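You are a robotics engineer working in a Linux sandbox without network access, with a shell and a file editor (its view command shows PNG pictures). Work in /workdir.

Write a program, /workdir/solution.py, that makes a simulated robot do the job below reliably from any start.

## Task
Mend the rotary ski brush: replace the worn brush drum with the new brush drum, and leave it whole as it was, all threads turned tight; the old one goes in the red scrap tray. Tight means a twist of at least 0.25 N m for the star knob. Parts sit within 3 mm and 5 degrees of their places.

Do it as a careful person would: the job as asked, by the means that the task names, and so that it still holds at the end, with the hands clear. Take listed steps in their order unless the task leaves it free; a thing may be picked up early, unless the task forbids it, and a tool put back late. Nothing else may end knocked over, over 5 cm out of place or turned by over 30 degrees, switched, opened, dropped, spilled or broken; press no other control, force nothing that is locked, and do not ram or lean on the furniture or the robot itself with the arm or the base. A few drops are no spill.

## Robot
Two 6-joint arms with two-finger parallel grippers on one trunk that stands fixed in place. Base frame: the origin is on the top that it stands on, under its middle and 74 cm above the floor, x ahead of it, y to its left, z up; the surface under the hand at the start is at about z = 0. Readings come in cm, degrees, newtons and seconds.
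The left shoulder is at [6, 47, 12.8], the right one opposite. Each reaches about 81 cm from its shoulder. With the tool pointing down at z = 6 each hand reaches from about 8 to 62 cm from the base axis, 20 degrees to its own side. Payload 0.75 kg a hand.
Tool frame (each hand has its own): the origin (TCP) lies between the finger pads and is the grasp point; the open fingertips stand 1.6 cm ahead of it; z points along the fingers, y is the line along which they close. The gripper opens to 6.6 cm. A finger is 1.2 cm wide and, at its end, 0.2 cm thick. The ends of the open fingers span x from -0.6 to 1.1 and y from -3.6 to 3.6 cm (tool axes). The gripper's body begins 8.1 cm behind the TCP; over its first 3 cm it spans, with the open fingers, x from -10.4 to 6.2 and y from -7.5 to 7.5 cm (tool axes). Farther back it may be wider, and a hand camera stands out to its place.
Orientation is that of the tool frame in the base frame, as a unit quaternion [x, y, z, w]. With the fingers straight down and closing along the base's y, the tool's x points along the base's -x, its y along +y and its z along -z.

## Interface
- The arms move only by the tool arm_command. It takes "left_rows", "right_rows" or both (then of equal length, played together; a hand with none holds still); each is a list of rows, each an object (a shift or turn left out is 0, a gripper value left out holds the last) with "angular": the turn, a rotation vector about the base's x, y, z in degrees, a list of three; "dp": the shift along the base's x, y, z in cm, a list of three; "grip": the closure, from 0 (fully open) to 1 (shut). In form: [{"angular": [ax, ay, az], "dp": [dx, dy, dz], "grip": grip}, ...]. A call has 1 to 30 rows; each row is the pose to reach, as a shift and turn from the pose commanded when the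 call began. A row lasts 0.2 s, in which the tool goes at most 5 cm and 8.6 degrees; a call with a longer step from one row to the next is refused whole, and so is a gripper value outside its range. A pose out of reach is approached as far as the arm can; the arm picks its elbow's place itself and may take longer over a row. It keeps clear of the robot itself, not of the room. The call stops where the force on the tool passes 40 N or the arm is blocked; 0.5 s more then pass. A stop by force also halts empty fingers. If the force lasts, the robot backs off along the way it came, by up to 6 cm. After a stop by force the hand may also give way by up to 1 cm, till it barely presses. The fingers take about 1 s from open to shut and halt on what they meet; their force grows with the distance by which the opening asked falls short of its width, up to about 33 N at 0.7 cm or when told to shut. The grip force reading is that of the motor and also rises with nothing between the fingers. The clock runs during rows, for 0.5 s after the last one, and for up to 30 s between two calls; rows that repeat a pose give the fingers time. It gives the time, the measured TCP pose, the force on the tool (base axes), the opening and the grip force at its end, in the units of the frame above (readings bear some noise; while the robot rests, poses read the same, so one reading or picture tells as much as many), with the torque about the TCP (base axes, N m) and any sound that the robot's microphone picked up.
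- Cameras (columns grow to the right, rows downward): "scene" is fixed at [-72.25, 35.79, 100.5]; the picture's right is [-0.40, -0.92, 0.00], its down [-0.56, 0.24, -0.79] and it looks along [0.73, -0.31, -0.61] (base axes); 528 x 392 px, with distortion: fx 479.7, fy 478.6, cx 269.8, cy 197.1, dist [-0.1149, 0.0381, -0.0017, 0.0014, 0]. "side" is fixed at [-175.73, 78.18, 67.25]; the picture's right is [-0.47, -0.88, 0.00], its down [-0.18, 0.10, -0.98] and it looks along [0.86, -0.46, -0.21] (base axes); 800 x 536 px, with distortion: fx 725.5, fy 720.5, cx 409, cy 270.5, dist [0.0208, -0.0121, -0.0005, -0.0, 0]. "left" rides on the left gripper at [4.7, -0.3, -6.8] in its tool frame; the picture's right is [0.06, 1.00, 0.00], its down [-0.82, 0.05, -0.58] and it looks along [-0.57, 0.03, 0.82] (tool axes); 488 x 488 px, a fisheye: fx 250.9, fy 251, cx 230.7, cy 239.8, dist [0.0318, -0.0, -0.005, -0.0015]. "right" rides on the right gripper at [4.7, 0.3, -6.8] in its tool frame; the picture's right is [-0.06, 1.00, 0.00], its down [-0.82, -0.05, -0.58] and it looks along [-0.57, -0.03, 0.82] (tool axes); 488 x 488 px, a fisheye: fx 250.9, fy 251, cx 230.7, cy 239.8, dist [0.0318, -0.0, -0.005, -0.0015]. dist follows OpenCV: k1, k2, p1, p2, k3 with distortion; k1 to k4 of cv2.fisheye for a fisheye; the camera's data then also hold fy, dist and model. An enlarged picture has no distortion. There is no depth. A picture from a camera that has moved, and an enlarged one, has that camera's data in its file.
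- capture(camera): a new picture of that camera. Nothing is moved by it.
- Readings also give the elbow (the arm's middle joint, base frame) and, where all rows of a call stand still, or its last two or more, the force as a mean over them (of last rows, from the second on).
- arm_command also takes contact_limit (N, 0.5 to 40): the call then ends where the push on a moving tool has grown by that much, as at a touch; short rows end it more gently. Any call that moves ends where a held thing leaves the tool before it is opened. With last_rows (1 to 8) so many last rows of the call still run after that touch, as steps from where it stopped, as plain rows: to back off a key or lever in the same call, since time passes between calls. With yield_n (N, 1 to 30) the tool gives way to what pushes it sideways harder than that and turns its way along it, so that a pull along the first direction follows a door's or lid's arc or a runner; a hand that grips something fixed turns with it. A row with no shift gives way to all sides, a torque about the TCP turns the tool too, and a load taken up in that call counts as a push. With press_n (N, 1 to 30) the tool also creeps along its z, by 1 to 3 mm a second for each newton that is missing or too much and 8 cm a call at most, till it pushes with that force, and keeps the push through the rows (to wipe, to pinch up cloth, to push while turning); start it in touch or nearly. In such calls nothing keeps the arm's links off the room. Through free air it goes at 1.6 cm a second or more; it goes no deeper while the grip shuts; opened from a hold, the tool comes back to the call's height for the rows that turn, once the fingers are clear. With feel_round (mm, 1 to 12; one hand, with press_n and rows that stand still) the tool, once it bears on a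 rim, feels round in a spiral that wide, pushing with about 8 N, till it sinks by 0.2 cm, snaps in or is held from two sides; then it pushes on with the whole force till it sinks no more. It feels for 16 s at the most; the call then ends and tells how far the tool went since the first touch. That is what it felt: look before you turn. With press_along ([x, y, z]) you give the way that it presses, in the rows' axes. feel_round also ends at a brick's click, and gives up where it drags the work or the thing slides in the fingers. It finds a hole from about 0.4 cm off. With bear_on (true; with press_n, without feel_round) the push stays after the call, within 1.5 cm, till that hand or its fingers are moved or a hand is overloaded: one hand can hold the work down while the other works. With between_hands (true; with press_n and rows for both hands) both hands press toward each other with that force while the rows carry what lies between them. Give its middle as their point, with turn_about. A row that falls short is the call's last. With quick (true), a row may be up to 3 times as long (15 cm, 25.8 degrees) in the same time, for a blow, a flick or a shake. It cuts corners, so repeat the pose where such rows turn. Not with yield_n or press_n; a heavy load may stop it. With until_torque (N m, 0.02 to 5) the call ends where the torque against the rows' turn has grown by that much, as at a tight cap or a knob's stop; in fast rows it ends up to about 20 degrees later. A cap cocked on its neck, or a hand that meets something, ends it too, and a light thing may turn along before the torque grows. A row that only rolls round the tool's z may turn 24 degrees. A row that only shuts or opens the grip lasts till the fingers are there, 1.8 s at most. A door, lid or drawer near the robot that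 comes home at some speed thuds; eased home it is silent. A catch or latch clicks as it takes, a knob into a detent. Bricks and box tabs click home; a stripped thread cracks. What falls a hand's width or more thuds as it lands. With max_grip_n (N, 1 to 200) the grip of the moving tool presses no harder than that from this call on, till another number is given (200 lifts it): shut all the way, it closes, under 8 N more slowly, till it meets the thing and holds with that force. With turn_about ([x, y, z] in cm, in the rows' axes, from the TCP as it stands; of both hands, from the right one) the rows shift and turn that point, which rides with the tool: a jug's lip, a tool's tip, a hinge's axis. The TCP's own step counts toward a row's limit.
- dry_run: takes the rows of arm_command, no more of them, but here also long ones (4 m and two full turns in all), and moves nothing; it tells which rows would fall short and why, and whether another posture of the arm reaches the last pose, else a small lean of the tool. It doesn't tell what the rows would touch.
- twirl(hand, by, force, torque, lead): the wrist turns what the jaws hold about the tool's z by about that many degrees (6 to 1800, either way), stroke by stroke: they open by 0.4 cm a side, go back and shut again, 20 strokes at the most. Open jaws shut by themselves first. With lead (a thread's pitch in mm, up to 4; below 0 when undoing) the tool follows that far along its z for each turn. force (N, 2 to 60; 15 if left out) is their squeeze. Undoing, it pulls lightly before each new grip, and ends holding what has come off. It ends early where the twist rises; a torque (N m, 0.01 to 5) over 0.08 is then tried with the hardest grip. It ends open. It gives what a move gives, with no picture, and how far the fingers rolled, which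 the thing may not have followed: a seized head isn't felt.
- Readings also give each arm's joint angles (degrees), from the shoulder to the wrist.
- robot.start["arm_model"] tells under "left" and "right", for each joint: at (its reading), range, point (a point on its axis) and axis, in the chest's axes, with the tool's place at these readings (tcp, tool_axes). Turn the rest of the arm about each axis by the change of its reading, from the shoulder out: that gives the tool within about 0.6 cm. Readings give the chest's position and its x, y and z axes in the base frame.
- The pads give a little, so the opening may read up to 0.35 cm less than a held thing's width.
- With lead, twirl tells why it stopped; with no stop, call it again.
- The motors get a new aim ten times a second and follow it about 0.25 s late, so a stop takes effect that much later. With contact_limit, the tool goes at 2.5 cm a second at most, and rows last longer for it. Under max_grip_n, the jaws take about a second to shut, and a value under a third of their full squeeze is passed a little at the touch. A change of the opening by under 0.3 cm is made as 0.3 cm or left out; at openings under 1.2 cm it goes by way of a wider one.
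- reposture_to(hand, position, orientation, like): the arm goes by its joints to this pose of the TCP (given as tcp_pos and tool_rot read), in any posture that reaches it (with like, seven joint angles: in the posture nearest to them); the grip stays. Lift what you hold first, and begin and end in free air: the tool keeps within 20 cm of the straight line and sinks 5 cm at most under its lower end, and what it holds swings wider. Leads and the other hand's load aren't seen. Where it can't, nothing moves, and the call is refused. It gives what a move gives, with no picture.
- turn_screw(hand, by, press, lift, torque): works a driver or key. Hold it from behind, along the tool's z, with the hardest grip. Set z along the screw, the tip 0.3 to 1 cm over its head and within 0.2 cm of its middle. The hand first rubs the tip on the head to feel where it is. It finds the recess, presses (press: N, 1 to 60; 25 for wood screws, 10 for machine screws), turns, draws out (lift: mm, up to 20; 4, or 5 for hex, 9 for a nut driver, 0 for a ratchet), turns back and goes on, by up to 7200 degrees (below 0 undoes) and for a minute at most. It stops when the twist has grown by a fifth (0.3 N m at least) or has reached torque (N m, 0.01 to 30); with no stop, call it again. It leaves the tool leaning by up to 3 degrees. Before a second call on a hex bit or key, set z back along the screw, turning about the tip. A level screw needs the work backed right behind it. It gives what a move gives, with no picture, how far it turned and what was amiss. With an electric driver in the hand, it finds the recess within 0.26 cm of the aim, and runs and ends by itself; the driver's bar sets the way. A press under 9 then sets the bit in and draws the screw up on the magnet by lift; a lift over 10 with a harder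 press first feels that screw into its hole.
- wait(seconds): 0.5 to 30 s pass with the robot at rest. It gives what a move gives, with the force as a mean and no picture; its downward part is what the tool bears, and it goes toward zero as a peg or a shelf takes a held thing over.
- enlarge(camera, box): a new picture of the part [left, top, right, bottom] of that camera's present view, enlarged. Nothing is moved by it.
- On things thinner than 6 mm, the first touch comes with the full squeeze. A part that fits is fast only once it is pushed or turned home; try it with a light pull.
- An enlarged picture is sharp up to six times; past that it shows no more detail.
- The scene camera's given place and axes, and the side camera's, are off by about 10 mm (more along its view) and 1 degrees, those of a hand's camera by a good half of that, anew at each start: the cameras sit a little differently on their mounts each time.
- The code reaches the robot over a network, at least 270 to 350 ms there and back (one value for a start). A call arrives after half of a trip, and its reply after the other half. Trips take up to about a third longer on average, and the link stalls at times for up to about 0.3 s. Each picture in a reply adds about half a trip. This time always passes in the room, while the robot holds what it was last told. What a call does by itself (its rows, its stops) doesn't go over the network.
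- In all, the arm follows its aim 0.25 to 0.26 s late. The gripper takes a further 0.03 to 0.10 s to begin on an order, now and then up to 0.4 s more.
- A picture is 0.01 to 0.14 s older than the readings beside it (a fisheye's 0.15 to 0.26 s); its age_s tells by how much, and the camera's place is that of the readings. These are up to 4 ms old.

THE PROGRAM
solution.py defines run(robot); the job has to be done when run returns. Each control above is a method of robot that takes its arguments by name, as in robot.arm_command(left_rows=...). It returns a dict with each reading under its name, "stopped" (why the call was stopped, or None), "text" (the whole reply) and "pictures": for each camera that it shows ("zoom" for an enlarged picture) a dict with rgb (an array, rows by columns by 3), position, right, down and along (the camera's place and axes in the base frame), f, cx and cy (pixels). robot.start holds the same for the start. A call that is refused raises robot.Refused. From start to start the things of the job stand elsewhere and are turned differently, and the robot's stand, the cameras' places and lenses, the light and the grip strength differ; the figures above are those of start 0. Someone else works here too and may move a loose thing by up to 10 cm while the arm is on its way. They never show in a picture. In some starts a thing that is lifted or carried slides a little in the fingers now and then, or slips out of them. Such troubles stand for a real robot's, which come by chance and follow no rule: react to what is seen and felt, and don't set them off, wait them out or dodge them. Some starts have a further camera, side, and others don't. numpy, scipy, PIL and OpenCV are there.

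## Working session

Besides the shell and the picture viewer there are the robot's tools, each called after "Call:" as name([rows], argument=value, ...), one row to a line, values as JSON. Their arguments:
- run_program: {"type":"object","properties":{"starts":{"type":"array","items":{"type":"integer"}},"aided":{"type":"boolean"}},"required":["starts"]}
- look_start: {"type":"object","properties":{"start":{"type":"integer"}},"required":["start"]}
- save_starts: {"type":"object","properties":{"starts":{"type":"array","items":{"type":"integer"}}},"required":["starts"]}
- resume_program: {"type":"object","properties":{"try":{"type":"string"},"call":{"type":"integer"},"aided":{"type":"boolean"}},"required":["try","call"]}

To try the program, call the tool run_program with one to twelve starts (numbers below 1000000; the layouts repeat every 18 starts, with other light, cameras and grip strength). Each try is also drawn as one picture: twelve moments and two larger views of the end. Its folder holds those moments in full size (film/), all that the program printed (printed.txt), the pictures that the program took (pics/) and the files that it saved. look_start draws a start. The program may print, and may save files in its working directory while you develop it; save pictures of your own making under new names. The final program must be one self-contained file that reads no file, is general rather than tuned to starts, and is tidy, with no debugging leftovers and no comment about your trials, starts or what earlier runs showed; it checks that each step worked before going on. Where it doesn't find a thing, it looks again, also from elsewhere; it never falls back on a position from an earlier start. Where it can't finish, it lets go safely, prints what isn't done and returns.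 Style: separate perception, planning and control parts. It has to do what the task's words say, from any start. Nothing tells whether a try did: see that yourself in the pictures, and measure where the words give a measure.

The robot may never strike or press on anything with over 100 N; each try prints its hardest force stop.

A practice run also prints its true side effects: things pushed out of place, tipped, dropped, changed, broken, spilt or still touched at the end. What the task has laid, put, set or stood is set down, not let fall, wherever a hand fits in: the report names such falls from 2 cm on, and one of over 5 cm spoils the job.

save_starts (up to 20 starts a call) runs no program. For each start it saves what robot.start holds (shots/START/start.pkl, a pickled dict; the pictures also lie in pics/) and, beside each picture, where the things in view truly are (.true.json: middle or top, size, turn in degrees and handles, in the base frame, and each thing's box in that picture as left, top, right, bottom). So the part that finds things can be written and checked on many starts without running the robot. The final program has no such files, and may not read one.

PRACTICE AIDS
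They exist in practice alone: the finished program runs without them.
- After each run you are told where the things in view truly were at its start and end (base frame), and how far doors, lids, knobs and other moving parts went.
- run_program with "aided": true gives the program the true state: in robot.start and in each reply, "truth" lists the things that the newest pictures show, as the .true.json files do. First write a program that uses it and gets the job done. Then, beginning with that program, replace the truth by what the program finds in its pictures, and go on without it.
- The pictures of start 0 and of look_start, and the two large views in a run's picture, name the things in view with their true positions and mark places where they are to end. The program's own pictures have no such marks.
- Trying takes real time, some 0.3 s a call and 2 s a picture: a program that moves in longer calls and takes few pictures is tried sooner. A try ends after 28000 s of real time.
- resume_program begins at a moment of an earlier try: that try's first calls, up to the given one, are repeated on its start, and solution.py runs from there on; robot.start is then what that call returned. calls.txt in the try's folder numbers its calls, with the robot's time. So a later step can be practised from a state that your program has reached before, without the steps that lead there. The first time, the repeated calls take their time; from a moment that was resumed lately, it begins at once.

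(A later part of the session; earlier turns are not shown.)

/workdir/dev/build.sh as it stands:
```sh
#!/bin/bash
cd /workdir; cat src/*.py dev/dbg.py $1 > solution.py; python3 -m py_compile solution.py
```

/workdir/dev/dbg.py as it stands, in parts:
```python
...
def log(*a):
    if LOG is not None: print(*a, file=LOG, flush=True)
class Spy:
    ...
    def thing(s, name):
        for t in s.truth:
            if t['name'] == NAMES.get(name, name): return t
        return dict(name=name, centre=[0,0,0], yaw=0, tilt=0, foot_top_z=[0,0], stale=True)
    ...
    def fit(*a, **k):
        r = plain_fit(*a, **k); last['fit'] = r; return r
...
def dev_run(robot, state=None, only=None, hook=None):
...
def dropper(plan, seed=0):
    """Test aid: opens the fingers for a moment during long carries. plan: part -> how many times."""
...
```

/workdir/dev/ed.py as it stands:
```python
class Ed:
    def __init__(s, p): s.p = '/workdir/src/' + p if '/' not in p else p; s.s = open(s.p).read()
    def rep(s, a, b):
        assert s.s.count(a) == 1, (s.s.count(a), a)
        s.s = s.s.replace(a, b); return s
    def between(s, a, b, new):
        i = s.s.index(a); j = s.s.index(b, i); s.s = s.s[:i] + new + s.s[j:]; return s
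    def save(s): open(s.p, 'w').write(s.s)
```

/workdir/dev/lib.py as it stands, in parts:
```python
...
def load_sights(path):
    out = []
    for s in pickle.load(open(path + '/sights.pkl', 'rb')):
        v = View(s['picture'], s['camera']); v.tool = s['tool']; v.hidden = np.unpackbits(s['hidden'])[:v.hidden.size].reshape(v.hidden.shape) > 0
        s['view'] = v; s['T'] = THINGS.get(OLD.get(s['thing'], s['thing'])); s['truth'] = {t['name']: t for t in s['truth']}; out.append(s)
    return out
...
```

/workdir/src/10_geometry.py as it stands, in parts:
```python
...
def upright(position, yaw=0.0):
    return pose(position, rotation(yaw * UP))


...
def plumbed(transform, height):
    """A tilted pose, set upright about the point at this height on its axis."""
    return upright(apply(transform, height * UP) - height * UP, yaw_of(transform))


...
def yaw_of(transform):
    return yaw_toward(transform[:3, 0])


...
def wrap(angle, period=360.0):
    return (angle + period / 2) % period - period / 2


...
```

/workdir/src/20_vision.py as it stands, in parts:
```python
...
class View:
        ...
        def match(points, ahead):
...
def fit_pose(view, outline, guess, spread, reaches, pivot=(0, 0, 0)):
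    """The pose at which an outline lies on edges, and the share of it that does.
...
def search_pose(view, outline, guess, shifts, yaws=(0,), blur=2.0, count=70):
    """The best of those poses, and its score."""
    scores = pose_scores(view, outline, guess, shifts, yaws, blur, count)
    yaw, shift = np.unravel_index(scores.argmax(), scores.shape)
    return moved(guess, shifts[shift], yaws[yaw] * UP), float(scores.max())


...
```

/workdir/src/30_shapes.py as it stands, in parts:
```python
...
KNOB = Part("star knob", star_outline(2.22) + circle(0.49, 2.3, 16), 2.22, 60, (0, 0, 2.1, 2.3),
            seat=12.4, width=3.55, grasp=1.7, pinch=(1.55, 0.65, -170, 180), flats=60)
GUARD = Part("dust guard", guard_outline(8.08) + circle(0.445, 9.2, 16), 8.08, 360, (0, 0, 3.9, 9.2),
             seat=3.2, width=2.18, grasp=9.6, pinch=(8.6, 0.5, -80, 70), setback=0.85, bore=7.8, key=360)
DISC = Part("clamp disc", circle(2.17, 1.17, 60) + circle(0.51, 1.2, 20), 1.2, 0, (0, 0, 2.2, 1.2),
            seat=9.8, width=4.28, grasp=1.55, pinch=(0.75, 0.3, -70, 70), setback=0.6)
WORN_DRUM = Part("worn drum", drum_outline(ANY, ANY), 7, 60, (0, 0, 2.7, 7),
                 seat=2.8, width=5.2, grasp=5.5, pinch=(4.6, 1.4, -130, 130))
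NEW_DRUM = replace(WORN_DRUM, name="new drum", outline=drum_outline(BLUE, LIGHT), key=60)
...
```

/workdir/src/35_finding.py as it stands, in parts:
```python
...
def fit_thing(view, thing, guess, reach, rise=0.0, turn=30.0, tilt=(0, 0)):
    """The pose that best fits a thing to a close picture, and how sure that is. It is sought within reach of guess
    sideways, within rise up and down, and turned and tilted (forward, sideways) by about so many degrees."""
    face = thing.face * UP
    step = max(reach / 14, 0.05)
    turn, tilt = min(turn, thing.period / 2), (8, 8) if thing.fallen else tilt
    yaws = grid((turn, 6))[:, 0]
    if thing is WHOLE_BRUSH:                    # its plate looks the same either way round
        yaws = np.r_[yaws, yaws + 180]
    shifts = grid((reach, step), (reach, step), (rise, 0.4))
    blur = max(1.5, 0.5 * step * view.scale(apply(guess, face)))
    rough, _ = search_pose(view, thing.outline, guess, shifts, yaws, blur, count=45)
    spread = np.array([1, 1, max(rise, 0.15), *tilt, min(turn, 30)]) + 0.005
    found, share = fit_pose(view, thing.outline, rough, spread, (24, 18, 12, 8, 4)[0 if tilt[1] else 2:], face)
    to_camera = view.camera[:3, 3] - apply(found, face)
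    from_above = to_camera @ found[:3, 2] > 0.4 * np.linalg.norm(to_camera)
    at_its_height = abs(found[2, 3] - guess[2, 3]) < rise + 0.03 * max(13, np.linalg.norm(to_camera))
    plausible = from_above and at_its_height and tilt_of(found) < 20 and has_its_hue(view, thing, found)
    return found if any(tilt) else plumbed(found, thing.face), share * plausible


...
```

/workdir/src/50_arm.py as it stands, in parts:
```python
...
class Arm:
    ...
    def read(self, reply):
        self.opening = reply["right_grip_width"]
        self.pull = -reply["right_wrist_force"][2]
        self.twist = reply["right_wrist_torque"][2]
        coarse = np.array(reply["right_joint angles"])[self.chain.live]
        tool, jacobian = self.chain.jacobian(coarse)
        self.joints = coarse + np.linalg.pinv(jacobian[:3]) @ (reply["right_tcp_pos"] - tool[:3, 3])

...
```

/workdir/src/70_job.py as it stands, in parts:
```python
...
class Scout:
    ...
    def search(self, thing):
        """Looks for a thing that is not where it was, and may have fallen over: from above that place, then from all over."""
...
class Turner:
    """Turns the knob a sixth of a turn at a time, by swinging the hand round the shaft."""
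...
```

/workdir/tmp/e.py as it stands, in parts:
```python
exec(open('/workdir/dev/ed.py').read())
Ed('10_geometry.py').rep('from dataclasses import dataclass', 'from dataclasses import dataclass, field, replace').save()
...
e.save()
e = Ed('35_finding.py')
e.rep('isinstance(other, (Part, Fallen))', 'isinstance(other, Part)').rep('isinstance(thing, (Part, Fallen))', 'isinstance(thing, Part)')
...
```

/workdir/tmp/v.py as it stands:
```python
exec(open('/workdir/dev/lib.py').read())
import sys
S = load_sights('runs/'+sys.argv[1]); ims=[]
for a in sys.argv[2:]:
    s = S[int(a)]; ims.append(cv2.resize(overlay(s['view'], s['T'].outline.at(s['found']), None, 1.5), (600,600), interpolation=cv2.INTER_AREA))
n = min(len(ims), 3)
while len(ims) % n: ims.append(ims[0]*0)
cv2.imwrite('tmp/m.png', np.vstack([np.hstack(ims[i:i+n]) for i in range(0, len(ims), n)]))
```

```bash
cd /workdir; awk '/MISHAP 402/{f=1} f' runs/040_start146/log.txt | grep -v "follow   p" | sed -n 1,75p | cut -c1-200
```

```text
!!!! MISHAP 402 762.1 the star knob slipped out of the fingers p[ 35.08 -32.55  10.72] az-54 err[  9.63 -10.63  -9.28] w0.0 F[0.6, 0.8, -0.2] Tz-0.03
[402 762.1] recover 
    [403 764.4] follow  3 1  p[ 35.22 -32.53  19.51] az-54 err[0.14 0.01 0.51] w3.0 F[0.1, -1.0, -4.6] Tz0.04 
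    [404 765.8] grip 7  p[ 35.24 -32.52  19.58] az-54 err[0.16 0.02 0.58] w6.6 F[-0.2, 0.4, -3.4] Tz-0.03 
[404 765.8] look_for star knob 
 [404 765.8] inspect stand
    [406 769.6] follow  7  p[ 10.65 -16.68  18.59] az-0 err[ 0.24 -0.24  0.09] w6.6 F[3.8, 6.7, 0.9] Tz-0.01 
   sight#63 stand q0.83 [ 10.4  -16.44   0.09] y-45.3 t0.0 d [-0.01  0.01 -0.  ] | stand [10.6, -16.3, 6.6] y-45.0 t0 f0.0 0.2s 
   sight#64 star knob q0.15 [ 10.53 -16.71  12.19] y-71.2 t0.0 d [ 0.12 -0.27 -0.57] | star knob [41.3, -33.5, 1.8] y51.0 t90 f0.0 0.8s NONE
   sight#65 star knob q0.19 [ 10.58 -16.62  12.73] y-75.7 t0.0 d [ 0.18 -0.18 -0.03] | star knob [41.3, -33.5, 1.8] y51.0 t90 f0.0 0.1s NONE
 [408 769.6] search star knob
    [410 775.4] follow    p[ 34.91 -32.08  30.14] az-60 err[-0.17  0.47  0.14] w6.6 F[-1.1, 1.1, -4.9] Tz0.0 
   find star knob [(2.0, -11.8, 23), (1.7, -7.4, 141), (36.5, -1.7, -78), (41.0, -34.4, 43)] | star knob [41.3, -33.5, 1.8] y51.0 t90 f0.0 4.7s
    [413 783.4] follow    p[ 41.67 -38.31  22.13] az-80 err[-0.05  0.05  0.13] w6.6 F[-0.6, 0.4, 2.2] Tz-0.04 
   sight#66 star knob q0.27 [ 40.83 -34.2    0.46] y23.2 t0.0 d [-0.2   0.22  0.46] | star knob [41.3, -33.5, 1.8] y51.0 t90 f0.0 1.4s NONE
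   sight#67 Kside q0.85 [ 40.86 -33.83  -0.3 ] y-39.0 t1.4 d [-0.18  0.59 -0.3 ] | star knob [41.3, -33.5, 1.8] y51.0 t90 f0.0 5.7s 
   sight#68 Ktip q0.30 [ 41.08 -33.31   0.08] y-114.2 t7.4 d [0.05 1.11 0.08] | star knob [41.3, -33.5, 1.8] y51.0 t90 f0.0 7.7s NONE
   sight#69 Kinv q0.26 [ 40.85 -33.85  -0.48] y48.2 t4.5 d [-0.18  0.57 -0.48] | star knob [41.3, -33.5, 1.8] y51.0 t90 f0.0 1.0s NONE
 [414 783.4] inspect stand
    [416 804.3] follow  7  p[ 10.65 -16.6   18.47] az0 err[ 0.24 -0.16 -0.03] w6.6 F[4.2, 6.9, 0.9] Tz-0.1 
   sight#70 stand q0.87 [ 10.42 -16.45   0.1 ] y-45.3 t0.0 d [ 0.02 -0.01  0.  ] | stand [10.6, -16.3, 6.6] y-45.0 t0 f0.0 0.2s 
[417 804.3] screw_on 
[417 804.3] fit dust guard
 [417 804.3] inspect stand
    [419 807.1] follow  7  p[ 10.58 -16.62  18.45] az0 err[ 0.15 -0.17 -0.05] w6.6 F[4.0, 4.2, 0.1] Tz0.0 
   sight#71 stand q0.87 [ 10.44 -16.46   0.09] y-45.3 t0.0 d [ 0.01 -0.01 -0.01] | stand [10.6, -16.3, 6.6] y-45.0 t0 f0.0 0.2s 
   sight#72 dust guard q0.91 [ 10.42 -16.53   3.24] y-43.0 t0.0 d [-0.01 -0.06  0.04] | dust guard [11.4, -15.4, 7.8] y-43.0 t0 f3.2 0.6s 
 [421 807.1] rearrange Kside
 [421 807.1] inspect Kside
    [423 813.1] follow  7  p[ 40.81 -33.66  12.29] az-60 err[-0.04  0.18  0.29] w6.6 F[-6.9, 0.3, 0.7] Tz-0.04 
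   sight#73 Kside q0.87 [ 40.76 -34.    -0.13] y-39.6 t7.2 d [-0.1  -0.16  0.17] | star knob [41.3, -33.5, 1.8] y51.0 t90 f0.0 0.6s 
   ** MOVED 426 arm_command star knob [41.3, -33.5, 1.8] -> [46.4, -35.8, 1.6] yaw 51.0 48.0 tilt 51
    [426 817.7] follow  6  p[ 43.76 -35.92   5.29] az-39 err[-0.36 -0.03  0.06] w5.7 F[0.0, -0.3, 1.4] Tz-0.03 
 [426 817.7] grasp star knob  
    [427 819.0] follow  6 1  p[ 43.28 -35.35   4.06] az-40 err[-0.05  0.06 -0.12] w5.7 F[6.3, 0.4, 0.3] Tz-0.01 
    [430 822.2] lower  False p[ 41.69 -34.55   1.79] az-40 err[-0.19 -0.01 -0.43] w5.7 F[8.7, 0.5, -2.9] Tz-0.01 
   ** MOVED 431 arm_command star knob [46.4, -35.8, 1.6] -> [45.8, -37.3, 1.6] yaw 48.0 65.0 tilt 46
    [431 823.9] grip 0  p[ 41.69 -34.44   1.85] az-39 err[-0.19  0.1  -0.37] w0.0 F[6.4, 0.6, -2.1] Tz-0.05 
!!!! MISHAP 431 823.9 the fingers missed the star knob p[ 41.69 -34.44   1.85] az-39 err[-0.19  0.1  -0.37] w0.0 F[6.4, 0.6, -2.1] Tz-0.05
[431 823.9] recover 
    [432 826.8] follow  3 1  p[ 42.   -34.28  18.39] az-39 err[ 0.31  0.16 -0.61] w3.0 F[0.6, -2.2, -3.1] Tz0.05 
    [433 828.4] grip 7  p[ 42.   -34.21  18.7 ] az-39 err[ 0.31  0.23 -0.3 ] w6.6 F[1.6, -0.4, -1.4] Tz0.11 
 [433 828.4] inspect stand
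    [435 832.8] follow  7  p[ 10.61 -16.47  18.77] az0 err[ 0.17 -0.01  0.27] w6.6 F[3.7, 4.8, 0.7] Tz0.05 
   sight#74 stand q0.90 [ 10.42 -16.47   0.08] y-45.3 t0.0 d [-0.02 -0.   -0.  ] | stand [10.6, -16.3, 6.6] y-45.0 t0 f0.0 0.2s 
[436 832.8] screw_on 
[436 832.8] fit dust guard
 [436 832.8] inspect stand
    [438 835.8] follow  7  p[ 10.47 -16.45  18.61] az0 err[0.05 0.02 0.11] w6.6 F[2.6, 1.2, 1.8] Tz0.12 
   sight#75 stand q0.88 [ 10.42 -16.46   0.1 ] y-45.3 t0.0 d [-0.    0.01  0.02] | stand [10.6, -16.3, 6.6] y-45.0 t0 f0.0 0.2s 
   sight#76 dust guard q0.93 [ 10.4  -16.53   3.25] y-43.0 t0.0 d [-0.02 -0.07  0.05] | dust guard [11.4, -15.4, 7.8] y-43.0 t0 f3.2 0.7s 
 [440 835.8] rearrange Kside
 [440 835.8] inspect Kside
    [442 841.9] follow  7  p[ 40.83 -33.84  11.99] az-60 err[ 0.07  0.16 -0.01] w6.6 F[-3.4, 0.4, 0.8] Tz0.02 
   sight#77 Kside q0.11 [ 38.51 -35.99  -0.13] y-33.8 t9.6 d [-2.24 -2.    0.  ] | star knob [46.1, -37.2, 1.6] y64.0 t51 f-0.6 0.7s NONE
 [443 841.9] search Kside
    [445 846.3] follow    p[ 40.78 -33.89  29.88] az-60 err[ 0.02  0.11 -0.12] w6.6 F[-8.5, 0.2, -4.0] Tz0.05 
   find star knob [(7.4, -15.5, -33), (26.7, -31.4, -23), (-0.3, -10.9, 26), (32.0, -23.1, -47)] | star knob [46.1, -37.2, 1.6] y64.0 t51 f-0.6 5.8s
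    [448 855.5] follow    p[ 35.01 -25.64  21.81] az-40 err[-0.07  0.01 -0.19] w6.6 F[7.5, 2.8, 1.5] Tz-0.06 
   sight#78 star knob q0.19 [ 33.04 -24.44  -0.52] y-61.0 t0.0 d [ 1.03 -1.36 -0.92] | star knob [46.1, -37.2, 1.6] y64.0 t51 f-0.6 1.8s NONE
   sight#79 Kside q0.42 [ 32.34 -24.83   1.25] y-33.0 t3.7 d [ 0.32 -1.74  0.85] | star knob [46.1, -37.2, 1.6] y64.0 t51 f-0.6 5.7s NONE
   sight#80 Ktip q0.20 [ 31.71 -25.43   0.25] y-89.0 t5.7 d [-0.31 -2.35 -0.15] | star knob [46.1, -37.2, 1.6] y64.0 t51 f-0.6 8.4s NONE
   sight#81 Kinv q0.19 [ 32.53 -24.82  -0.17] y-28.9 t6.9 d [ 0.51 -1.74 -0.57] | star knob [46.1, -37.2, 1.6] y64.0 t51 f-0.6 1.0s NONE
    [451 875.6] follow    p[ 42.23 -25.49  22.06] az-60 err[-0.02  0.09  0.06] w6.6 F[-8.9, -1.4, -3.6] Tz0.09 
   sight#82 star knob q0.20 [ 40.2  -21.84  -0.21] y43.9 t0.0 d [-0.05  0.27 -0.61] | star knob [46.1, -37.2, 1.6] y64.0 t51 f-0.6 1.4s NONE
   sight#83 Kside q0.49 [ 39.84 -22.35  -1.14] y157.5 t6.7 d [-0.41 -0.25 -1.54] | star knob [46.1, -37.2, 1.6] y64.0 t51 f-0.6 5.4s NONE
   sight#84 Ktip q0.24 [ 40.33 -22.44   0.65] y80.5 t8.3 d [ 0.08 -0.33  0.25] | star knob [46.1, -37.2, 1.6] y64.0 t51 f-0.6 7.9s NONE
   sight#85 Kinv q0.19 [ 40.28 -21.83  -0.63] y93.6 t6.3 d [ 0.03  0.28 -1.03] | star knob [46.1, -37.2, 1.6] y64.0 t51 f-0.6 1.0s NONE
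    [454 895.1] follow    p[ 46.65 -41.8   21.66] az-80 err[-0.01  0.03 -0.34] w6.6 F[9.7, -0.5, 2.4] Tz-0.16 
   sight#86 star knob q0.36 [ 46.   -38.2    1.19] y-125.0 t0.0 d [ 0.04 -0.32  1.19] | star knob [46.1, -37.2, 1.6] y64.0 t51 f-0.6 1.5s NONE
   sight#87 Kside q0.50 [ 46.02 -37.97   0.52] y-133.5 t7.0 d [ 0.06 -0.09  0.52] | star knob [46.1, -37.2, 1.6] y64.0 t51 f-0.6 5.8s NONE
   sight#88 Ktip q0.79 [ 45.59 -37.51  -0.69] y-26.7 t2.4 d [-0.37  0.37 -0.69] | star knob [46.1, -37.2, 1.6] y64.0 t51 f-0.6 7.6s 
   sight#89 Kinv q0.36 [ 45.92 -37.6   -0.1 ] y-154.5 t6.1 d [-0.05  0.29 -0.1 ] | star knob [46.1, -37.2, 1.6] y64.0 t51 f-0.6 0.9s NONE
!!!! MISHAP 455 895.1 the star knob has tipped p[ 46.65 -41.8   21.66] az-80 err[-0.01  0.03 -0.34] w6.6 F[9.7, -0.5, 2.4] Tz-0.16
[455 895.1] recover 
```

```bash
cd /workdir; cat dev/v.py; python dev/v.py 040_154:37,38 040_146:67,71,72
```

```text
exec(open('/workdir/dev/lib.py').read())
ims=[]
for a in sys.argv[1:]:
    run, ks = a.split(':'); S = load_sights('runs/'+run.replace('_', '_start'))
    for k in ks.split(','):
        s = S[int(k)]; ims.append(cv2.resize(overlay(s['view'], s['T'].outline.at(s['found']), None, 1.5), (500,500), interpolation=cv2.INTER_AREA))
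n = min(len(ims), 3)
while len(ims) % n: ims.append(ims[0]*0)
cv2.imwrite('tmp/m.png', np.vstack([np.hstack(ims[i:i+n]) for i in range(0, len(ims), n)]))
```

```bash
cd /workdir; python dev/v.py 040_154:37,38 040_146:67
```

```text
(no output)
```

View /workdir/tmp/m.png

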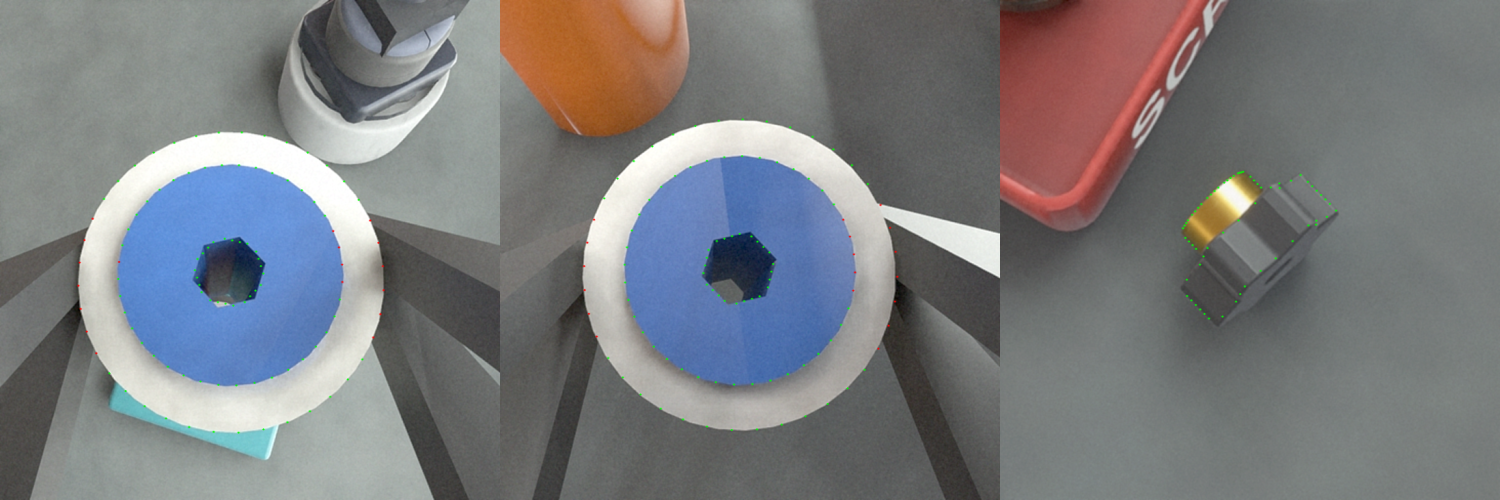

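```bash
cd /workdir; awk '/MISHAP 210/{f=1} /step 5 at/{f=0} f' runs/040_start155/log.txt | grep -E "find|rearr|MISH|sight#(5[3-9]|6)|grasp|set_down" | cut -c1-200; echo; awk '/MISHAP 446/{f=1} /tighten/{if(f)exit} f' runs/040_start155/log.txt | grep -E "find|rearr|MISH|sight#|grasp|set_down" | grep -v -E "stand|guard"| cut -c1-200; echo;  grep -B7 "MISHAP 380" runs/040_start145/log.txt | cut -c1-200; grep -B8 -A3 ">> 312" runs/040_start156/log.txt | cut -c1-200
```

```text
!!!! MISHAP 210 479.8 the worn drum slipped out of the fingers p[ 21.38 -27.58  22.74] az-44 err[-3.34 16.22  2.24] w0.0 F[1.8, -0.2, 1.0] Tz0.05
   find worn drum [(44.8, -34.6, 10), (6.2, -18.9, 39), (40.4, -57.1, 118), (34.8, -39.9, 55)] | worn drum [21.8, -25.2, 3.1] y-146.0 t90 f-0.5 3.1s
   find worn drum [(1.3, -10.8, -38), (-2.7, -7.8, -36), (9.1, -19.4, 25), (26.9, -25.1, 0)] | worn drum [21.8, -25.2, 3.1] y-146.0 t90 f-0.5 3.1s
   find worn drum [(46.6, -33.7, 15), (8.8, -17.5, 20), (36.4, -39.1, 15), (-2.5, -7.2, -25)] | worn drum [21.8, -25.2, 3.1] y-146.0 t90 f-0.5 3.0s
   sight#53 worn drum q0.33 [ 22.59 -25.55   0.5 ] y-147.7 t0.0 d [0.72 0.99 0.1 ] | worn drum [21.8, -25.2, 3.1] y-146.0 t90 f-0.5 1.2s NONE
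   sight#54 Wside q0.94 [ 22.05 -25.51   0.78] y-56.4 t1.7 d [0.17 1.03 0.38] | worn drum [21.8, -25.2, 3.1] y-146.0 t90 f-0.5 2.8s 
   sight#55 Wprop q0.90 [ 20.89 -23.63   0.07] y-55.2 t25.1 d [-0.98  2.9  -0.33] | worn drum [21.8, -25.2, 3.1] y-146.0 t90 f-0.5 5.4s NONE
   sight#56 stand q0.92 [  3.82 -16.56   0.12] y-45.7 t0.0 d [0.01 0.   0.  ] | stand [3.5, -16.3, 6.6] y-45.0 t0 f0.0 0.2s 
 [250 607.1] rearrange Wside
   sight#57 Wside q0.98 [ 21.85 -25.68   0.64] y123.5 t2.7 d [-0.2  -0.17 -0.14] | worn drum [21.8, -25.2, 3.1] y-146.0 t90 f-0.5 0.5s 
 [255 620.3] grasp worn drum  
 [284 629.5] set_down 
   sight#58 worn drum q0.23 [ 34.88 -23.96   2.69] y-21.0 t0.2 d [ 0.07  0.07 -0.35] | worn drum [34.7, -23.4, 6.1] y17.0 t179 f2.6 1.5s NONE
   sight#59 worn drum q0.74 [ 35.18 -23.79   0.29] y-41.6 t0.0 d [-0.04 -0.13 -0.18] | worn drum [35.0, -23.0, 3.5] y16.0 t180 f0.0 1.0s NONE
   find worn drum [(35.1, -23.5, 40), (47.0, -34.0, -5), (1.7, -18.0, -14), (8.3, -18.1, 20)] | worn drum [35.0, -23.0, 3.5] y16.0 t180 f0.0 2.5s
   sight#60 worn drum q0.96 [ 35.18 -23.56   0.3 ] y16.0 t0.0 d [ 0.13 -0.04  0.3 ] | worn drum [35.0, -23.0, 3.5] y16.0 t180 f0.0 1.0s 
   sight#61 Wside q0.28 [ 35.29 -24.19   0.14] y92.2 t2.1 d [ 0.24 -0.67  0.14] | worn drum [35.0, -23.0, 3.5] y16.0 t180 f0.0 2.6s NONE
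   sight#62 Wprop q0.25 [ 34.86 -22.68  -0.79] y-169.7 t4.8 d [-0.2   0.84 -0.79] | worn drum [35.0, -23.0, 3.5] y16.0 t180 f0.0 4.7s NONE
   sight#63 worn drum q0.94 [ 35.19 -23.62   0.21] y15.4 t0.0 d [ 0.   -0.07 -0.09] | worn drum [35.0, -23.0, 3.5] y16.0 t180 f0.0 0.7s 
 [304 715.8] grasp worn drum  
   sight#64 scrap tray q0.81 [ 22.3  -27.88  -0.15] y91.1 t0.0 d [ 0.35  0.17 -0.2 ] | scrap tray [21.9, -27.8, 1.5] y92.0 t0 f0.0 0.1s 
 [314 728.3] set_down 
   sight#65 worn drum q0.93 [ 22.33 -28.11   3.48] y10.5 t2.9 d [ 0.02 -0.2  -0.05] | worn drum [22.3, -27.8, 6.8] y11.0 t177 f3.2 1.2s 
   sight#66 worn drum q0.93 [ 22.36 -27.86   0.55] y10.2 t0.0 d [ 0.15 -0.17  0.06] | worn drum [22.2, -27.4, 3.9] y11.0 t180 f0.4 0.9s 
   sight#67 scrap tray q0.96 [ 21.99 -28.1    0.03] y91.1 t0.0 d [-0.31 -0.22  0.18] | scrap tray [21.9, -27.8, 1.5] y92.0 t0 f0.0 0.1s 
   sight#68 worn drum q0.93 [ 22.34 -27.81   0.58] y10.2 t0.0 d [-0.02  0.06  0.03] | worn drum [22.2, -27.4, 3.9] y11.0 t180 f0.4 0.7s 

!!!! MISHAP 446 905.7 the star knob slipped out of the fingers p[ 26.47 -24.83  15.42] az-37 err[ 7.66 -2.81 -4.58] w0.0 F[0.2, 0.7, -0.1] Tz0.0
   sight#88 star knob q0.17 [  3.54 -16.76  11.98] y-50.4 t0.0 d [-0.25 -0.22 -0.78] | star knob [46.7, -28.9, 1.2] y-151.0 t180 f0.0 0.8s NONE
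   sight#89 star knob q0.13 [  3.87 -16.78  12.68] y-42.1 t0.0 d [ 0.08 -0.23 -0.08] | star knob [46.7, -28.9, 1.2] y-151.0 t180 f0.0 0.1s NONE
   find star knob [(46.7, -29.5, 0), (29.7, -6.2, -29), (18.6, -32.8, 22), (-7.1, -10.8, -31)] | star knob [46.7, -28.9, 1.2] y-151.0 t180 f0.0 5.8s
   sight#90 star knob q0.15 [ 18.13 -33.54   1.1 ] y13.5 t0.0 d [-0.44 -0.72  0.7 ] | star knob [46.7, -28.9, 1.2] y-151.0 t180 f0.0 1.6s NONE
   sight#91 Kside q0.20 [ 16.56 -34.58  -0.19] y-154.5 t6.2 d [-2.01 -1.75 -0.59] | star knob [46.7, -28.9, 1.2] y-151.0 t180 f0.0 5.8s NONE
   sight#92 Ktip q0.27 [ 18.43 -34.22   0.24] y102.8 t7.7 d [-0.14 -1.4  -0.16] | star knob [46.7, -28.9, 1.2] y-151.0 t180 f0.0 8.0s NONE
   sight#93 Kinv q0.16 [ 17.24 -33.36   0.43] y32.7 t3.7 d [-1.33 -0.54  0.03] | star knob [46.7, -28.9, 1.2] y-151.0 t180 f0.0 1.0s NONE
   sight#94 star knob q0.80 [ 46.9  -29.48  -0.73] y-31.9 t0.0 d [ 0.2   0.01 -0.73] | star knob [46.7, -28.9, 1.2] y-151.0 t180 f0.0 1.5s NONE
   sight#95 Kside q0.22 [ 46.42 -28.26  -1.89] y-61.2 t5.0 d [-0.28  1.23 -1.89] | star knob [46.7, -28.9, 1.2] y-151.0 t180 f0.0 5.6s NONE
   sight#96 Ktip q0.82 [ 47.28 -29.76  -0.71] y-65.6 t29.7 d [ 0.57 -0.28 -0.71] | star knob [46.7, -28.9, 1.2] y-151.0 t180 f0.0 8.1s NONE
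   sight#97 Kinv q0.95 [ 46.91 -29.49   0.23] y-2.0 t0.3 d [ 0.2  -0.01  0.23] | star knob [46.7, -28.9, 1.2] y-151.0 t180 f0.0 1.1s 
 [468 973.3] rearrange Kinv
   sight#101 Kinv q0.95 [ 46.86 -29.59   0.14] y-1.8 t0.4 d [-0.05 -0.1  -0.09] | star knob [46.7, -28.9, 1.2] y-151.0 t180 f0.0 0.7s 
 [473 988.9] grasp Kside  
 [481 998.2] set_down 
   sight#102 Kside q0.64 [ 36.07 -54.25   3.12] y-100.2 t9.4 d [ 0.16 -0.34  0.19] | star knob [36.5, -53.3, 4.5] y172.0 t90 f1.7 1.6s NONE
   sight#103 Kside q0.81 [ 37.4  -54.22   0.16] y-98.7 t0.9 d [ 0.35 -0.11 -0.17] | star knob [37.8, -53.5, 1.8] y172.0 t90 f-0.9 1.3s 
 [491 1022.5] rearrange Kside
   sight#104 Kside q0.72 [ 37.77 -53.98   0.18] y-98.3 t2.6 d [0.37 0.23 0.02] | star knob [37.8, -53.5, 1.8] y172.0 t90 f-0.9 0.8s 
 [496 1038.3] grasp star knob  
 [504 1047.8] set_down 
   sight#105 star knob q0.45 [ 36.69 -54.09   2.03] y-15.2 t0.7 d [-0.22 -0.22 -1.22] | star knob [37.2, -53.3, 4.3] y110.0 t0 f3.2 2.3s NONE
   sight#106 star knob q0.69 [ 37.02 -54.02   0.19] y-10.8 t0.0 d [-0.06 -0.08  0.06] | star knob [37.3, -53.3, 1.2] y110.0 t0 f0.0 1.7s 
   sight#107 star knob q0.95 [ 37.21 -53.79   0.01] y-11.0 t0.0 d [ 0.19  0.23 -0.19] | star knob [37.3, -53.3, 1.2] y110.0 t0 f0.0 1.5s 
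 [517 1080.1] grasp star knob  
   sight#109 star knob q0.71 [  4.11 -16.66  14.94] y134.2 t0.6 d [ 0.13  0.05 -0.09] | star knob [3.8, -16.3, 16.1] y-105.0 t6 f14.7 2.2s 

    [376 776.1] follow  7  p[ 44.9  -35.75   6.31] az-76 err[-0.74  0.14 -0.04] w6.57 F[2.5, -0.4, 2.8] Tz0.09 
   sight#64 star knob q0.97 [ 45.62 -35.9    0.  ] y44.0 t0.0 d [-0.03 -0.02 -0.14] | star knob [45.7, -35.9, 1.2] y-136.0 t0 f0.0 1.2s 
 [377 776.1] grasp star knob  
    [378 779.3] follow  6 1  p[ 45.28 -35.7    4.15] az-76 err[-0.34  0.2  -0.15] w5.78 F[-7.4, 0.3, 1.5] Tz0.07 
    [379 780.4] follow   p[ 45.51 -35.77   3.21] az-76 err[-0.11  0.13  0.01] w5.78 F[-6.6, 0.8, 1.7] Tz0.05 
    [380 781.4] follow   p[ 45.65 -35.75   2.6 ] az-76 err[0.03 0.15 0.2 ] w5.78 F[-4.0, 0.6, 2.6] Tz0.02 
    [380 781.4] lower  True p[ 45.65 -35.75   2.6 ] az-76 err[0.03 0.15 0.2 ] w5.78 F[-4.0, 0.6, 2.6] Tz0.02 
!!!! MISHAP 380 781.4 the fingers met something over the star knob p[ 45.65 -35.75   2.6 ] az-76 err[0.03 0.15 0.2 ] w5.78 F[-4.0, 0.6, 2.6] Tz0.02
 [305 597.3] measure_hold 
   sight#47 clamp disc q0.80 [ 11.12 -16.82  15.27] y-46.1 t0.1 d [ 0.1  -0.36  0.14] | clamp disc [10.7, -16.4, 16.0] y-49.0 t3 f15.2 0.3s 
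    [307 599.1] follow   1  p[ 11.42 -16.73  16.07] az-6 err[0.03 0.03 0.02] w4.16 F[1.3, 0.5, 2.9] Tz-0.01 | clamp disc [10.6, -16.2, 15.2] y-49.0 t3 f14.5 
    [308 600.1] follow   1  p[ 11.31 -16.72  15.2 ] az-6 err[-0.09  0.04 -0.05] w4.16 F[0.8, 1.5, 2.4] Tz-0.03 | clamp disc [10.4, -16.2, 14.3] y-49.0 t3 f13.6 
    [309 601.2] follow   p[ 11.3  -16.77  14.77] az-6 err[-0.09 -0.01 -0.08] w4.16 F[0.1, 1.6, 2.7] Tz-0.04 | clamp disc [10.4, -16.3, 13.9] y-49.0 t3 f13.1 
    [310 602.2] follow   p[ 11.3  -16.77  14.66] az-6 err[-0.1  -0.02  0.21] w4.16 F[2.3, 0.4, 7.9] Tz0.1 | clamp disc [10.4, -16.3, 13.8] y-49.0 t3 f13.0 
    [311 603.3] follow   p[ 11.28 -16.77  14.64] az-6 err[-0.11 -0.01  0.59] w4.16 F[1.4, -1.1, 15.4] Tz0.17 | clamp disc [10.4, -16.3, 13.8] y-49.0 t3 f13.1 
    [311 603.3] lower  True p[ 11.28 -16.77  14.64] az-6 err[-0.11 -0.01  0.59] w4.16 F[1.4, -1.1, 15.4] Tz0.17 | clamp disc [10.4, -16.3, 13.8] y-49.0 t3 f13.1 
   >> 312 ['the right tool went since the first touch: [0.17, -0.11, -3.38]', 'stopped in row 3 (right hand): it sank and bears again, or is held from two sides; the commanded pose is now the measured
    [312 614.6] feel_for_hole   p[ 11.42 -16.88  11.29] az-6 err[ 0.03 -0.12  0.  ] w4.16 F[-0.4, 0.9, 1.5] Tz-0.01 | clamp disc [10.6, -16.3, 10.4] y-50.0 t1 f9.8 
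    [313 615.7] follow   p[ 11.45 -16.65  11.25] az-6 err[0.05 0.11 0.3 ] w4.16 F[-2.9, -9.7, 6.4] Tz-0.01 | clamp disc [10.6, -16.2, 10.4] y-49.0 t0 f9.8 
    [313 615.7] lower  True p[ 11.45 -16.65  11.25] az-6 err[0.05 0.11 0.3 ] w4.16 F[-2.9, -9.7, 6.4] Tz-0.01 | clamp disc [10.6, -16.2, 10.4] y-49.0 t0 f9.8 
```

```bash
cd /workdir; cat > dev/t30.py <<'EOF'
import re, glob, sys, numpy as np
for d in sorted(glob.glob(f'/workdir/runs/{sys.argv[1]}_*')):
    L = open(d + '/log.txt').read().split('\n'); k = max(i for i, l in enumerate(L) if '] tighten' in l)
    T = [(float(re.search(r'Tz(\S+)', l)[1]), float(re.search(r'star knob \[.*?\] y(\S+)', l)[1]), float(re.search(r'stand \[.*?\] y(\S+)', l)[1]), abs(np.subtract(*map(float, re.search(r'turn (\S+) (\S+)', l).groups())))) for l in L[k:] if re.match(r'  \[\d+ \S+\] turn', l)]
    idle = [t[0] for t in T[:30] if t[3] > 13]
    U = [float(re.search(r'Tz(\S+)', l)[1]) for l in L[:k] if re.match(r'  \[\d+ \S+\] turn', l)]
    print(d[-3:], f'idle {np.median(idle):.2f}±{np.std(idle):.2f} n{len(T)}', ' '.join(f'{t[0]-np.median(idle):.2f}@{t[1]:.0f}' for t in T[-7:]), '| stand', T[0][2], T[-1][2])
EOF
python dev/t30.py 040; cat dev/t29.py
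```

```text
145 idle 0.16±0.03 n47 0.00@99 0.06@87 0.00@74 0.11@63 0.26@51 0.39@47 0.52@42 | stand -45.0 -45.0
146 idle 0.16±0.03 n52 -0.03@169 0.01@157 0.09@145 0.07@133 0.30@122 0.41@117 0.46@113 | stand -45.0 -45.0
147 idle 0.14±0.04 n50 0.07@14 0.14@2 0.18@-3 0.23@-8 0.34@-12 0.41@-17 0.54@-20 | stand -45.0 -45.0
148 idle 0.17±0.03 n48 -0.04@27 0.06@15 0.11@3 0.29@-9 0.37@-13 0.41@-16 0.51@-20 | stand -45.0 -46.0
149 idle 0.18±0.02 n52 0.06@-21 0.04@-33 0.13@-45 0.15@-50 0.23@-54 0.38@-59 0.45@-64 | stand -45.0 -45.0
150 idle 0.19±0.02 n48 -0.05@44 -0.03@32 0.02@20 0.06@8 0.23@-4 0.38@-8 0.44@-12 | stand -45.0 -45.0
151 idle 0.17±0.03 n52 -0.03@-12 0.01@-24 0.03@-36 0.07@-48 0.31@-59 0.28@-64 0.47@-68 | stand -45.0 -45.0
152 idle 0.17±0.02 n51 0.02@-10 0.00@-22 0.04@-35 0.12@-46 0.31@-59 0.41@-62 0.47@-65 | stand -45.0 -45.0
153 idle 0.18±0.02 n51 0.02@-22 0.09@-34 0.11@-35 0.09@-46 0.26@-59 0.38@-63 0.48@-67 | stand -45.0 -45.0
154 idle 0.13±0.02 n47 0.03@32 0.08@19 0.09@19 0.11@7 0.25@-5 0.35@-9 0.45@-14 | stand -45.0 -45.0
155 idle 0.16±0.03 n47 0.01@-15 0.03@-27 0.04@-39 0.08@-51 0.22@-63 0.36@-68 0.46@-72 | stand -45.0 -46.0
156 idle 0.19±0.02 n52 -0.02@-22 0.08@-34 0.15@-46 0.16@-50 0.26@-56 0.40@-60 0.44@-64 | stand -45.0 -45.0
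exec(open('/workdir/dev/lib.py').read())
# do the logged sights, and the camera mount, come out the same with the present code?
for run in sys.argv[1:]:
    path = 'runs/' + run.replace('_', '_start'); S = load_sights(path); bad = 0
    r = Stub(); r.n = 0; job, d = load_job(r, path + '/state1.pkl'); old = job.arm.mount.copy(); job.arm.opening = d['start']['right_grip_width']
    ok = calibrate_mount(job.arm, d['start']['pictures']['right']); print(run, 'mount', ok, gap(job.arm.mount, old))
    for k, s in enumerate(S):
        if s['T'].fallen: continue
        f, q = fit_thing(s['view'], s['T'], s['guess'], **s['k']); dd = np.linalg.norm(apply(f, s['T'].face*UP) - apply(s['found'], s['T'].face*UP))
        if (q > SURE) != (s['q'] > SURE) or q > SURE and (dd > 0.12 or q < s['q'] - 0.06): bad += 1; print('  ', k, s['thing'], f"q {s['q']:.2f} -> {q:.2f} moved {gap(f, s['found'])[:3]}", s['k'])
    print(run, len(S), 'changed', bad, flush=True)
```

```bash
cd /workdir; cat > tmp/e1.py <<'EOF'
exec(open('/workdir/dev/ed.py').read())
e = Ed('35_finding.py')
e.rep('''    found, share = fit_pose(view, thing.outline, rough, spread, (24, 18, 12, 8, 4)[0 if tilt[1] else 2:], face)
''','''    reaches = (24, 18, 12, 8, 4)[0 if tilt[1] else 2:]
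    starts = [rough]
    if thing is NEW_DRUM:                       # its small hexagon counts for little in that search
        starts.append(rough @ upright((0, 0, 0), 30))
    found, share = max((fit_pose(view, thing.outline, start, spread, reaches, face) for start in starts), key=lambda fit: fit[1])
''')
e.save()
EOF
python tmp/e1.py; cat > dev/t31.py <<'EOF'
exec(open('/workdir/dev/lib.py').read())
for path in sorted(glob.glob('runs/040_*') + glob.glob('runs/037_*')):
    out = []
    for k, s in enumerate(load_sights(path)):
        if s['T'] is not NEW_DRUM or s['q'] < 0.5: continue
        t = [t for t in s['truth'] if t['name'] == 'new brush drum'][0]
        f, q = fit_thing(s['view'], s['T'], s['guess'], **s['k'])
        a, b = wrap(yaw_of(s['found']) - t['yaw'], 60), wrap(yaw_of(f) - t['yaw'], 60)
        out.append(f"{a:.0f}({s['q']:.2f})" + (f">{b:.0f}({q:.2f})" if abs(wrap(a-b, 60)) > 1.5 else ''))
    print(path[-3:], ' '.join(out), flush=True)
EOF
time python dev/t31.py
```

```text
Traceback (most recent call last):
  File "/workdir/dev/t31.py", line 6, in <module>
    t = [t for t in s['truth'] if t['name'] == 'new brush drum'][0]
                                  ~^^^^^^^^
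TypeError: string indices must be integers, not 'str'

real	0m1.420s
user	0m1.114s
sys	0m0.365s
```

```bash
cd /workdir; sed -i "s/t = \[t for t in s\['truth'\] if t\['name'\] == 'new brush drum'\]\[0\]/t = s['truth']['new brush drum']/" dev/t31.py; time python dev/t31.py
```

```text
126 -1(0.91) -1(1.00) -2(0.91) -1(0.85) -1(0.74)
127 1(0.97) -0(0.99) -0(0.98) 1(0.93) -0(0.76)>-2(0.87)
128 -1(0.98) -0(0.99) -0(0.99) -0(0.91) -0(0.73)
129 1(0.98) 1(1.00) 1(0.98) 1(0.92)>2(0.92) 2(0.76)
130 0(0.99) 0(1.00) -0(0.98) 0(0.92) -0(0.73)
131 -1(0.94) -1(1.00) -2(0.98) -0(0.90) -1(0.71)
132 1(0.97) 1(1.00) 1(0.86) 2(0.82) 1(0.80)>-1(0.84)
133 1(0.95)>3(0.99) 1(0.99) 0(0.96) 1(0.93) 2(0.81)
134 -1(0.95) -0(0.99) -0(0.85) -0(0.88) 0(0.75)
135 -0(0.89) -0(0.93) 0(1.00) 6(0.69)>-1(0.00) -0(0.94) -0(1.00) 0(1.00) 1(0.92) 1(0.73)
136 1(0.91) 1(0.99) 1(0.84) 2(0.76) 3(0.73)>1(0.77)
137 -0(0.97) -1(0.97)>-6(0.98) -1(0.97) -5(0.79)>-1(0.93) 1(0.80)
145 0(0.98) -0(1.00) 0(0.97) 0(0.92) -1(0.85)
146 -0(0.98) -0(1.00) -0(1.00) -0(0.92) 1(0.78)
147 0(0.95) 0(1.00) 1(0.99) 1(0.92) 2(0.74)>-2(0.76)
148 24(0.84)>-0(0.95) -0(1.00) 0(1.00) -0(0.99) -1(0.96) -1(0.75)>1(0.77)
149 -1(0.98) -2(1.00) -1(0.99) -1(0.93) -2(0.86)
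150 1(0.97) 1(1.00) 0(0.96) 1(0.93) -0(0.82)
151 3(0.98)>1(1.00) 1(1.00) 1(1.00) 1(1.00) -0(0.80)
152 -1(0.94) -2(0.99) -0(0.92)>-2(0.92) -2(1.00) -0(0.99) -0(0.92) -1(0.80)
153 -0(1.00) -0(1.00) 0(0.97) 0(0.94) 1(0.75)>-0(0.75)
154 1(0.97) 2(1.00) -25(0.82)>1(1.00) 6(0.86) 1(0.99) 1(1.00) 1(0.98) 15(0.82)>1(0.93) 2(0.80)
155 -0(0.96) -1(1.00) 1(0.98)>-1(0.98) -1(0.93) -0(0.77)>-4(0.78)
156 -1(0.91) -2(1.00) -1(0.99) -2(0.93) -2(0.75)
real	1m25.758s
user	1m22.831s
sys	0m2.500s
```

```bash
cd /workdir; cat > tmp/e1.py <<'EOF'
exec(open('/workdir/dev/ed.py').read())
e = Ed('35_finding.py')
e.rep('''    reaches = (24, 18, 12, 8, 4)[0 if tilt[1] else 2:]
    starts = [rough]
    if thing is NEW_DRUM:                       # its small hexagon counts for little in that search
        starts.append(rough @ upright((0, 0, 0), 30))
    found, share = max((fit_pose(view, thing.outline, start, spread, reaches, face) for start in starts), key=lambda fit: fit[1])
''','''    found, share = fit_pose(view, thing.outline, rough, spread, (24, 18, 12, 8, 4)[0 if tilt[1] else 2:], face)
    if thing is NEW_DRUM:                       # its small hexagon counts for little until the rest is in place
        rough, _ = search_pose(view, thing.outline, plumbed(found, thing.face), np.zeros((1, 3)), range(-30, 30, 2), count=200)
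        found, share = fit_pose(view, thing.outline, rough, spread, (8, 4), face)
''')
e.save()
EOF
python tmp/e1.py; python dev/t31.py
```

```text
126 -1(0.91) -1(1.00) -2(0.91) -1(0.85) -1(0.74)
127 1(0.97) -0(0.99) -0(0.98) 1(0.93) -0(0.76)
128 -1(0.98) -0(0.99) -0(0.99) -0(0.91) -0(0.73)
129 1(0.98) 1(1.00) 1(0.98) 1(0.92) 2(0.76)
130 0(0.99) 0(1.00) -0(0.98) 0(0.92) -0(0.73)
131 -1(0.94) -1(1.00) -2(0.98) -0(0.90) -1(0.71)
132 1(0.97) 1(1.00) 1(0.86) 2(0.82) 1(0.80)
133 1(0.95) 1(0.99) 0(0.96) 1(0.93) 2(0.81)
134 -1(0.95) -0(0.99) -0(0.85) -0(0.88) 0(0.75)
135 -0(0.89) -0(0.93) 0(1.00) 6(0.69)>2(0.00) -0(0.94) -0(1.00) 0(1.00) 1(0.92) 1(0.73)
136 1(0.91) 1(0.99) 1(0.84) 2(0.76) 3(0.73)
137 -0(0.97) -1(0.97) -1(0.97) -5(0.79)>-1(0.93) 1(0.80)>9(0.78)
145 0(0.98) -0(1.00) 0(0.97) 0(0.92) -1(0.85)
146 -0(0.98) -0(1.00) -0(1.00) -0(0.92) 1(0.78)
147 0(0.95) 0(1.00) 1(0.99) 1(0.92) 2(0.74)
148 24(0.84)>-0(0.95) -0(1.00) 0(1.00) -0(0.99) -1(0.96) -1(0.75)
149 -1(0.98) -2(1.00) -1(0.99) -1(0.93)>-17(0.85) -2(0.86)
150 1(0.97) 1(1.00) 0(0.96) 1(0.93) -0(0.82)
151 3(0.98) 1(1.00) 1(1.00) 1(1.00) -0(0.80)
152 -1(0.94) -2(0.99)>-0(1.00) -0(0.92) -2(1.00) -0(0.99) -0(0.92) -1(0.80)
153 -0(1.00) -0(1.00) 0(0.97) 0(0.94) 1(0.75)
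154 1(0.97) 2(1.00) -25(0.82)>1(1.00) 6(0.86)>1(0.88) 1(0.99) 1(1.00) 1(0.98) 15(0.82)>0(0.93) 2(0.80)
155 -0(0.96) -1(1.00) 1(0.98)>-1(0.95) -1(0.93) -0(0.77)
156 -1(0.91) -2(1.00) -1(0.99) -2(0.93) -2(0.75)
```

```bash
cd /workdir; cat > tmp/e1.py <<'EOF'
exec(open('/workdir/dev/ed.py').read())
e = Ed('35_finding.py')
e.rep('''        found, share = fit_pose(view, thing.outline, rough, spread, (8, 4), face)
''','''        found, share = max((found, share), fit_pose(view, thing.outline, rough, spread, (8, 4), face), key=lambda fit: fit[1])
''')
e.save()
EOF
python tmp/e1.py; python dev/t31.py | grep ">"
```

```text
135 -0(0.89) -0(0.93) 0(1.00) 6(0.69)>-1(0.00) -0(0.94) -0(1.00) 0(1.00) 1(0.92) 1(0.73)
137 -0(0.97) -1(0.97) -1(0.97) -5(0.79)>-1(0.93) 1(0.80)
148 24(0.84)>-0(0.95) -0(1.00) 0(1.00) -0(0.99) -1(0.96) -1(0.75)
152 -1(0.94) -2(0.99)>-0(1.00) -0(0.92) -2(1.00) -0(0.99) -0(0.92) -1(0.80)
154 1(0.97) 2(1.00) -25(0.82)>1(1.00) 6(0.86)>1(0.88) 1(0.99) 1(1.00) 1(0.98) 15(0.82)>0(0.93) 2(0.80)
```

```bash
cd /workdir; cat > dev/main_d.py <<'EOF'
def run(robot):
    Turner.tighten = lambda self: setattr(self, 'undone', 0)
    dev_run(robot, hook=dropper({GUARD: 1, DISC: 2, WORN_DRUM: 1, NEW_DRUM: 1, KNOB: 1}), only=9)
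EOF
dev/build.sh dev/main_d.py; cp -r src old/src_1800
```

```text
(no output)
```

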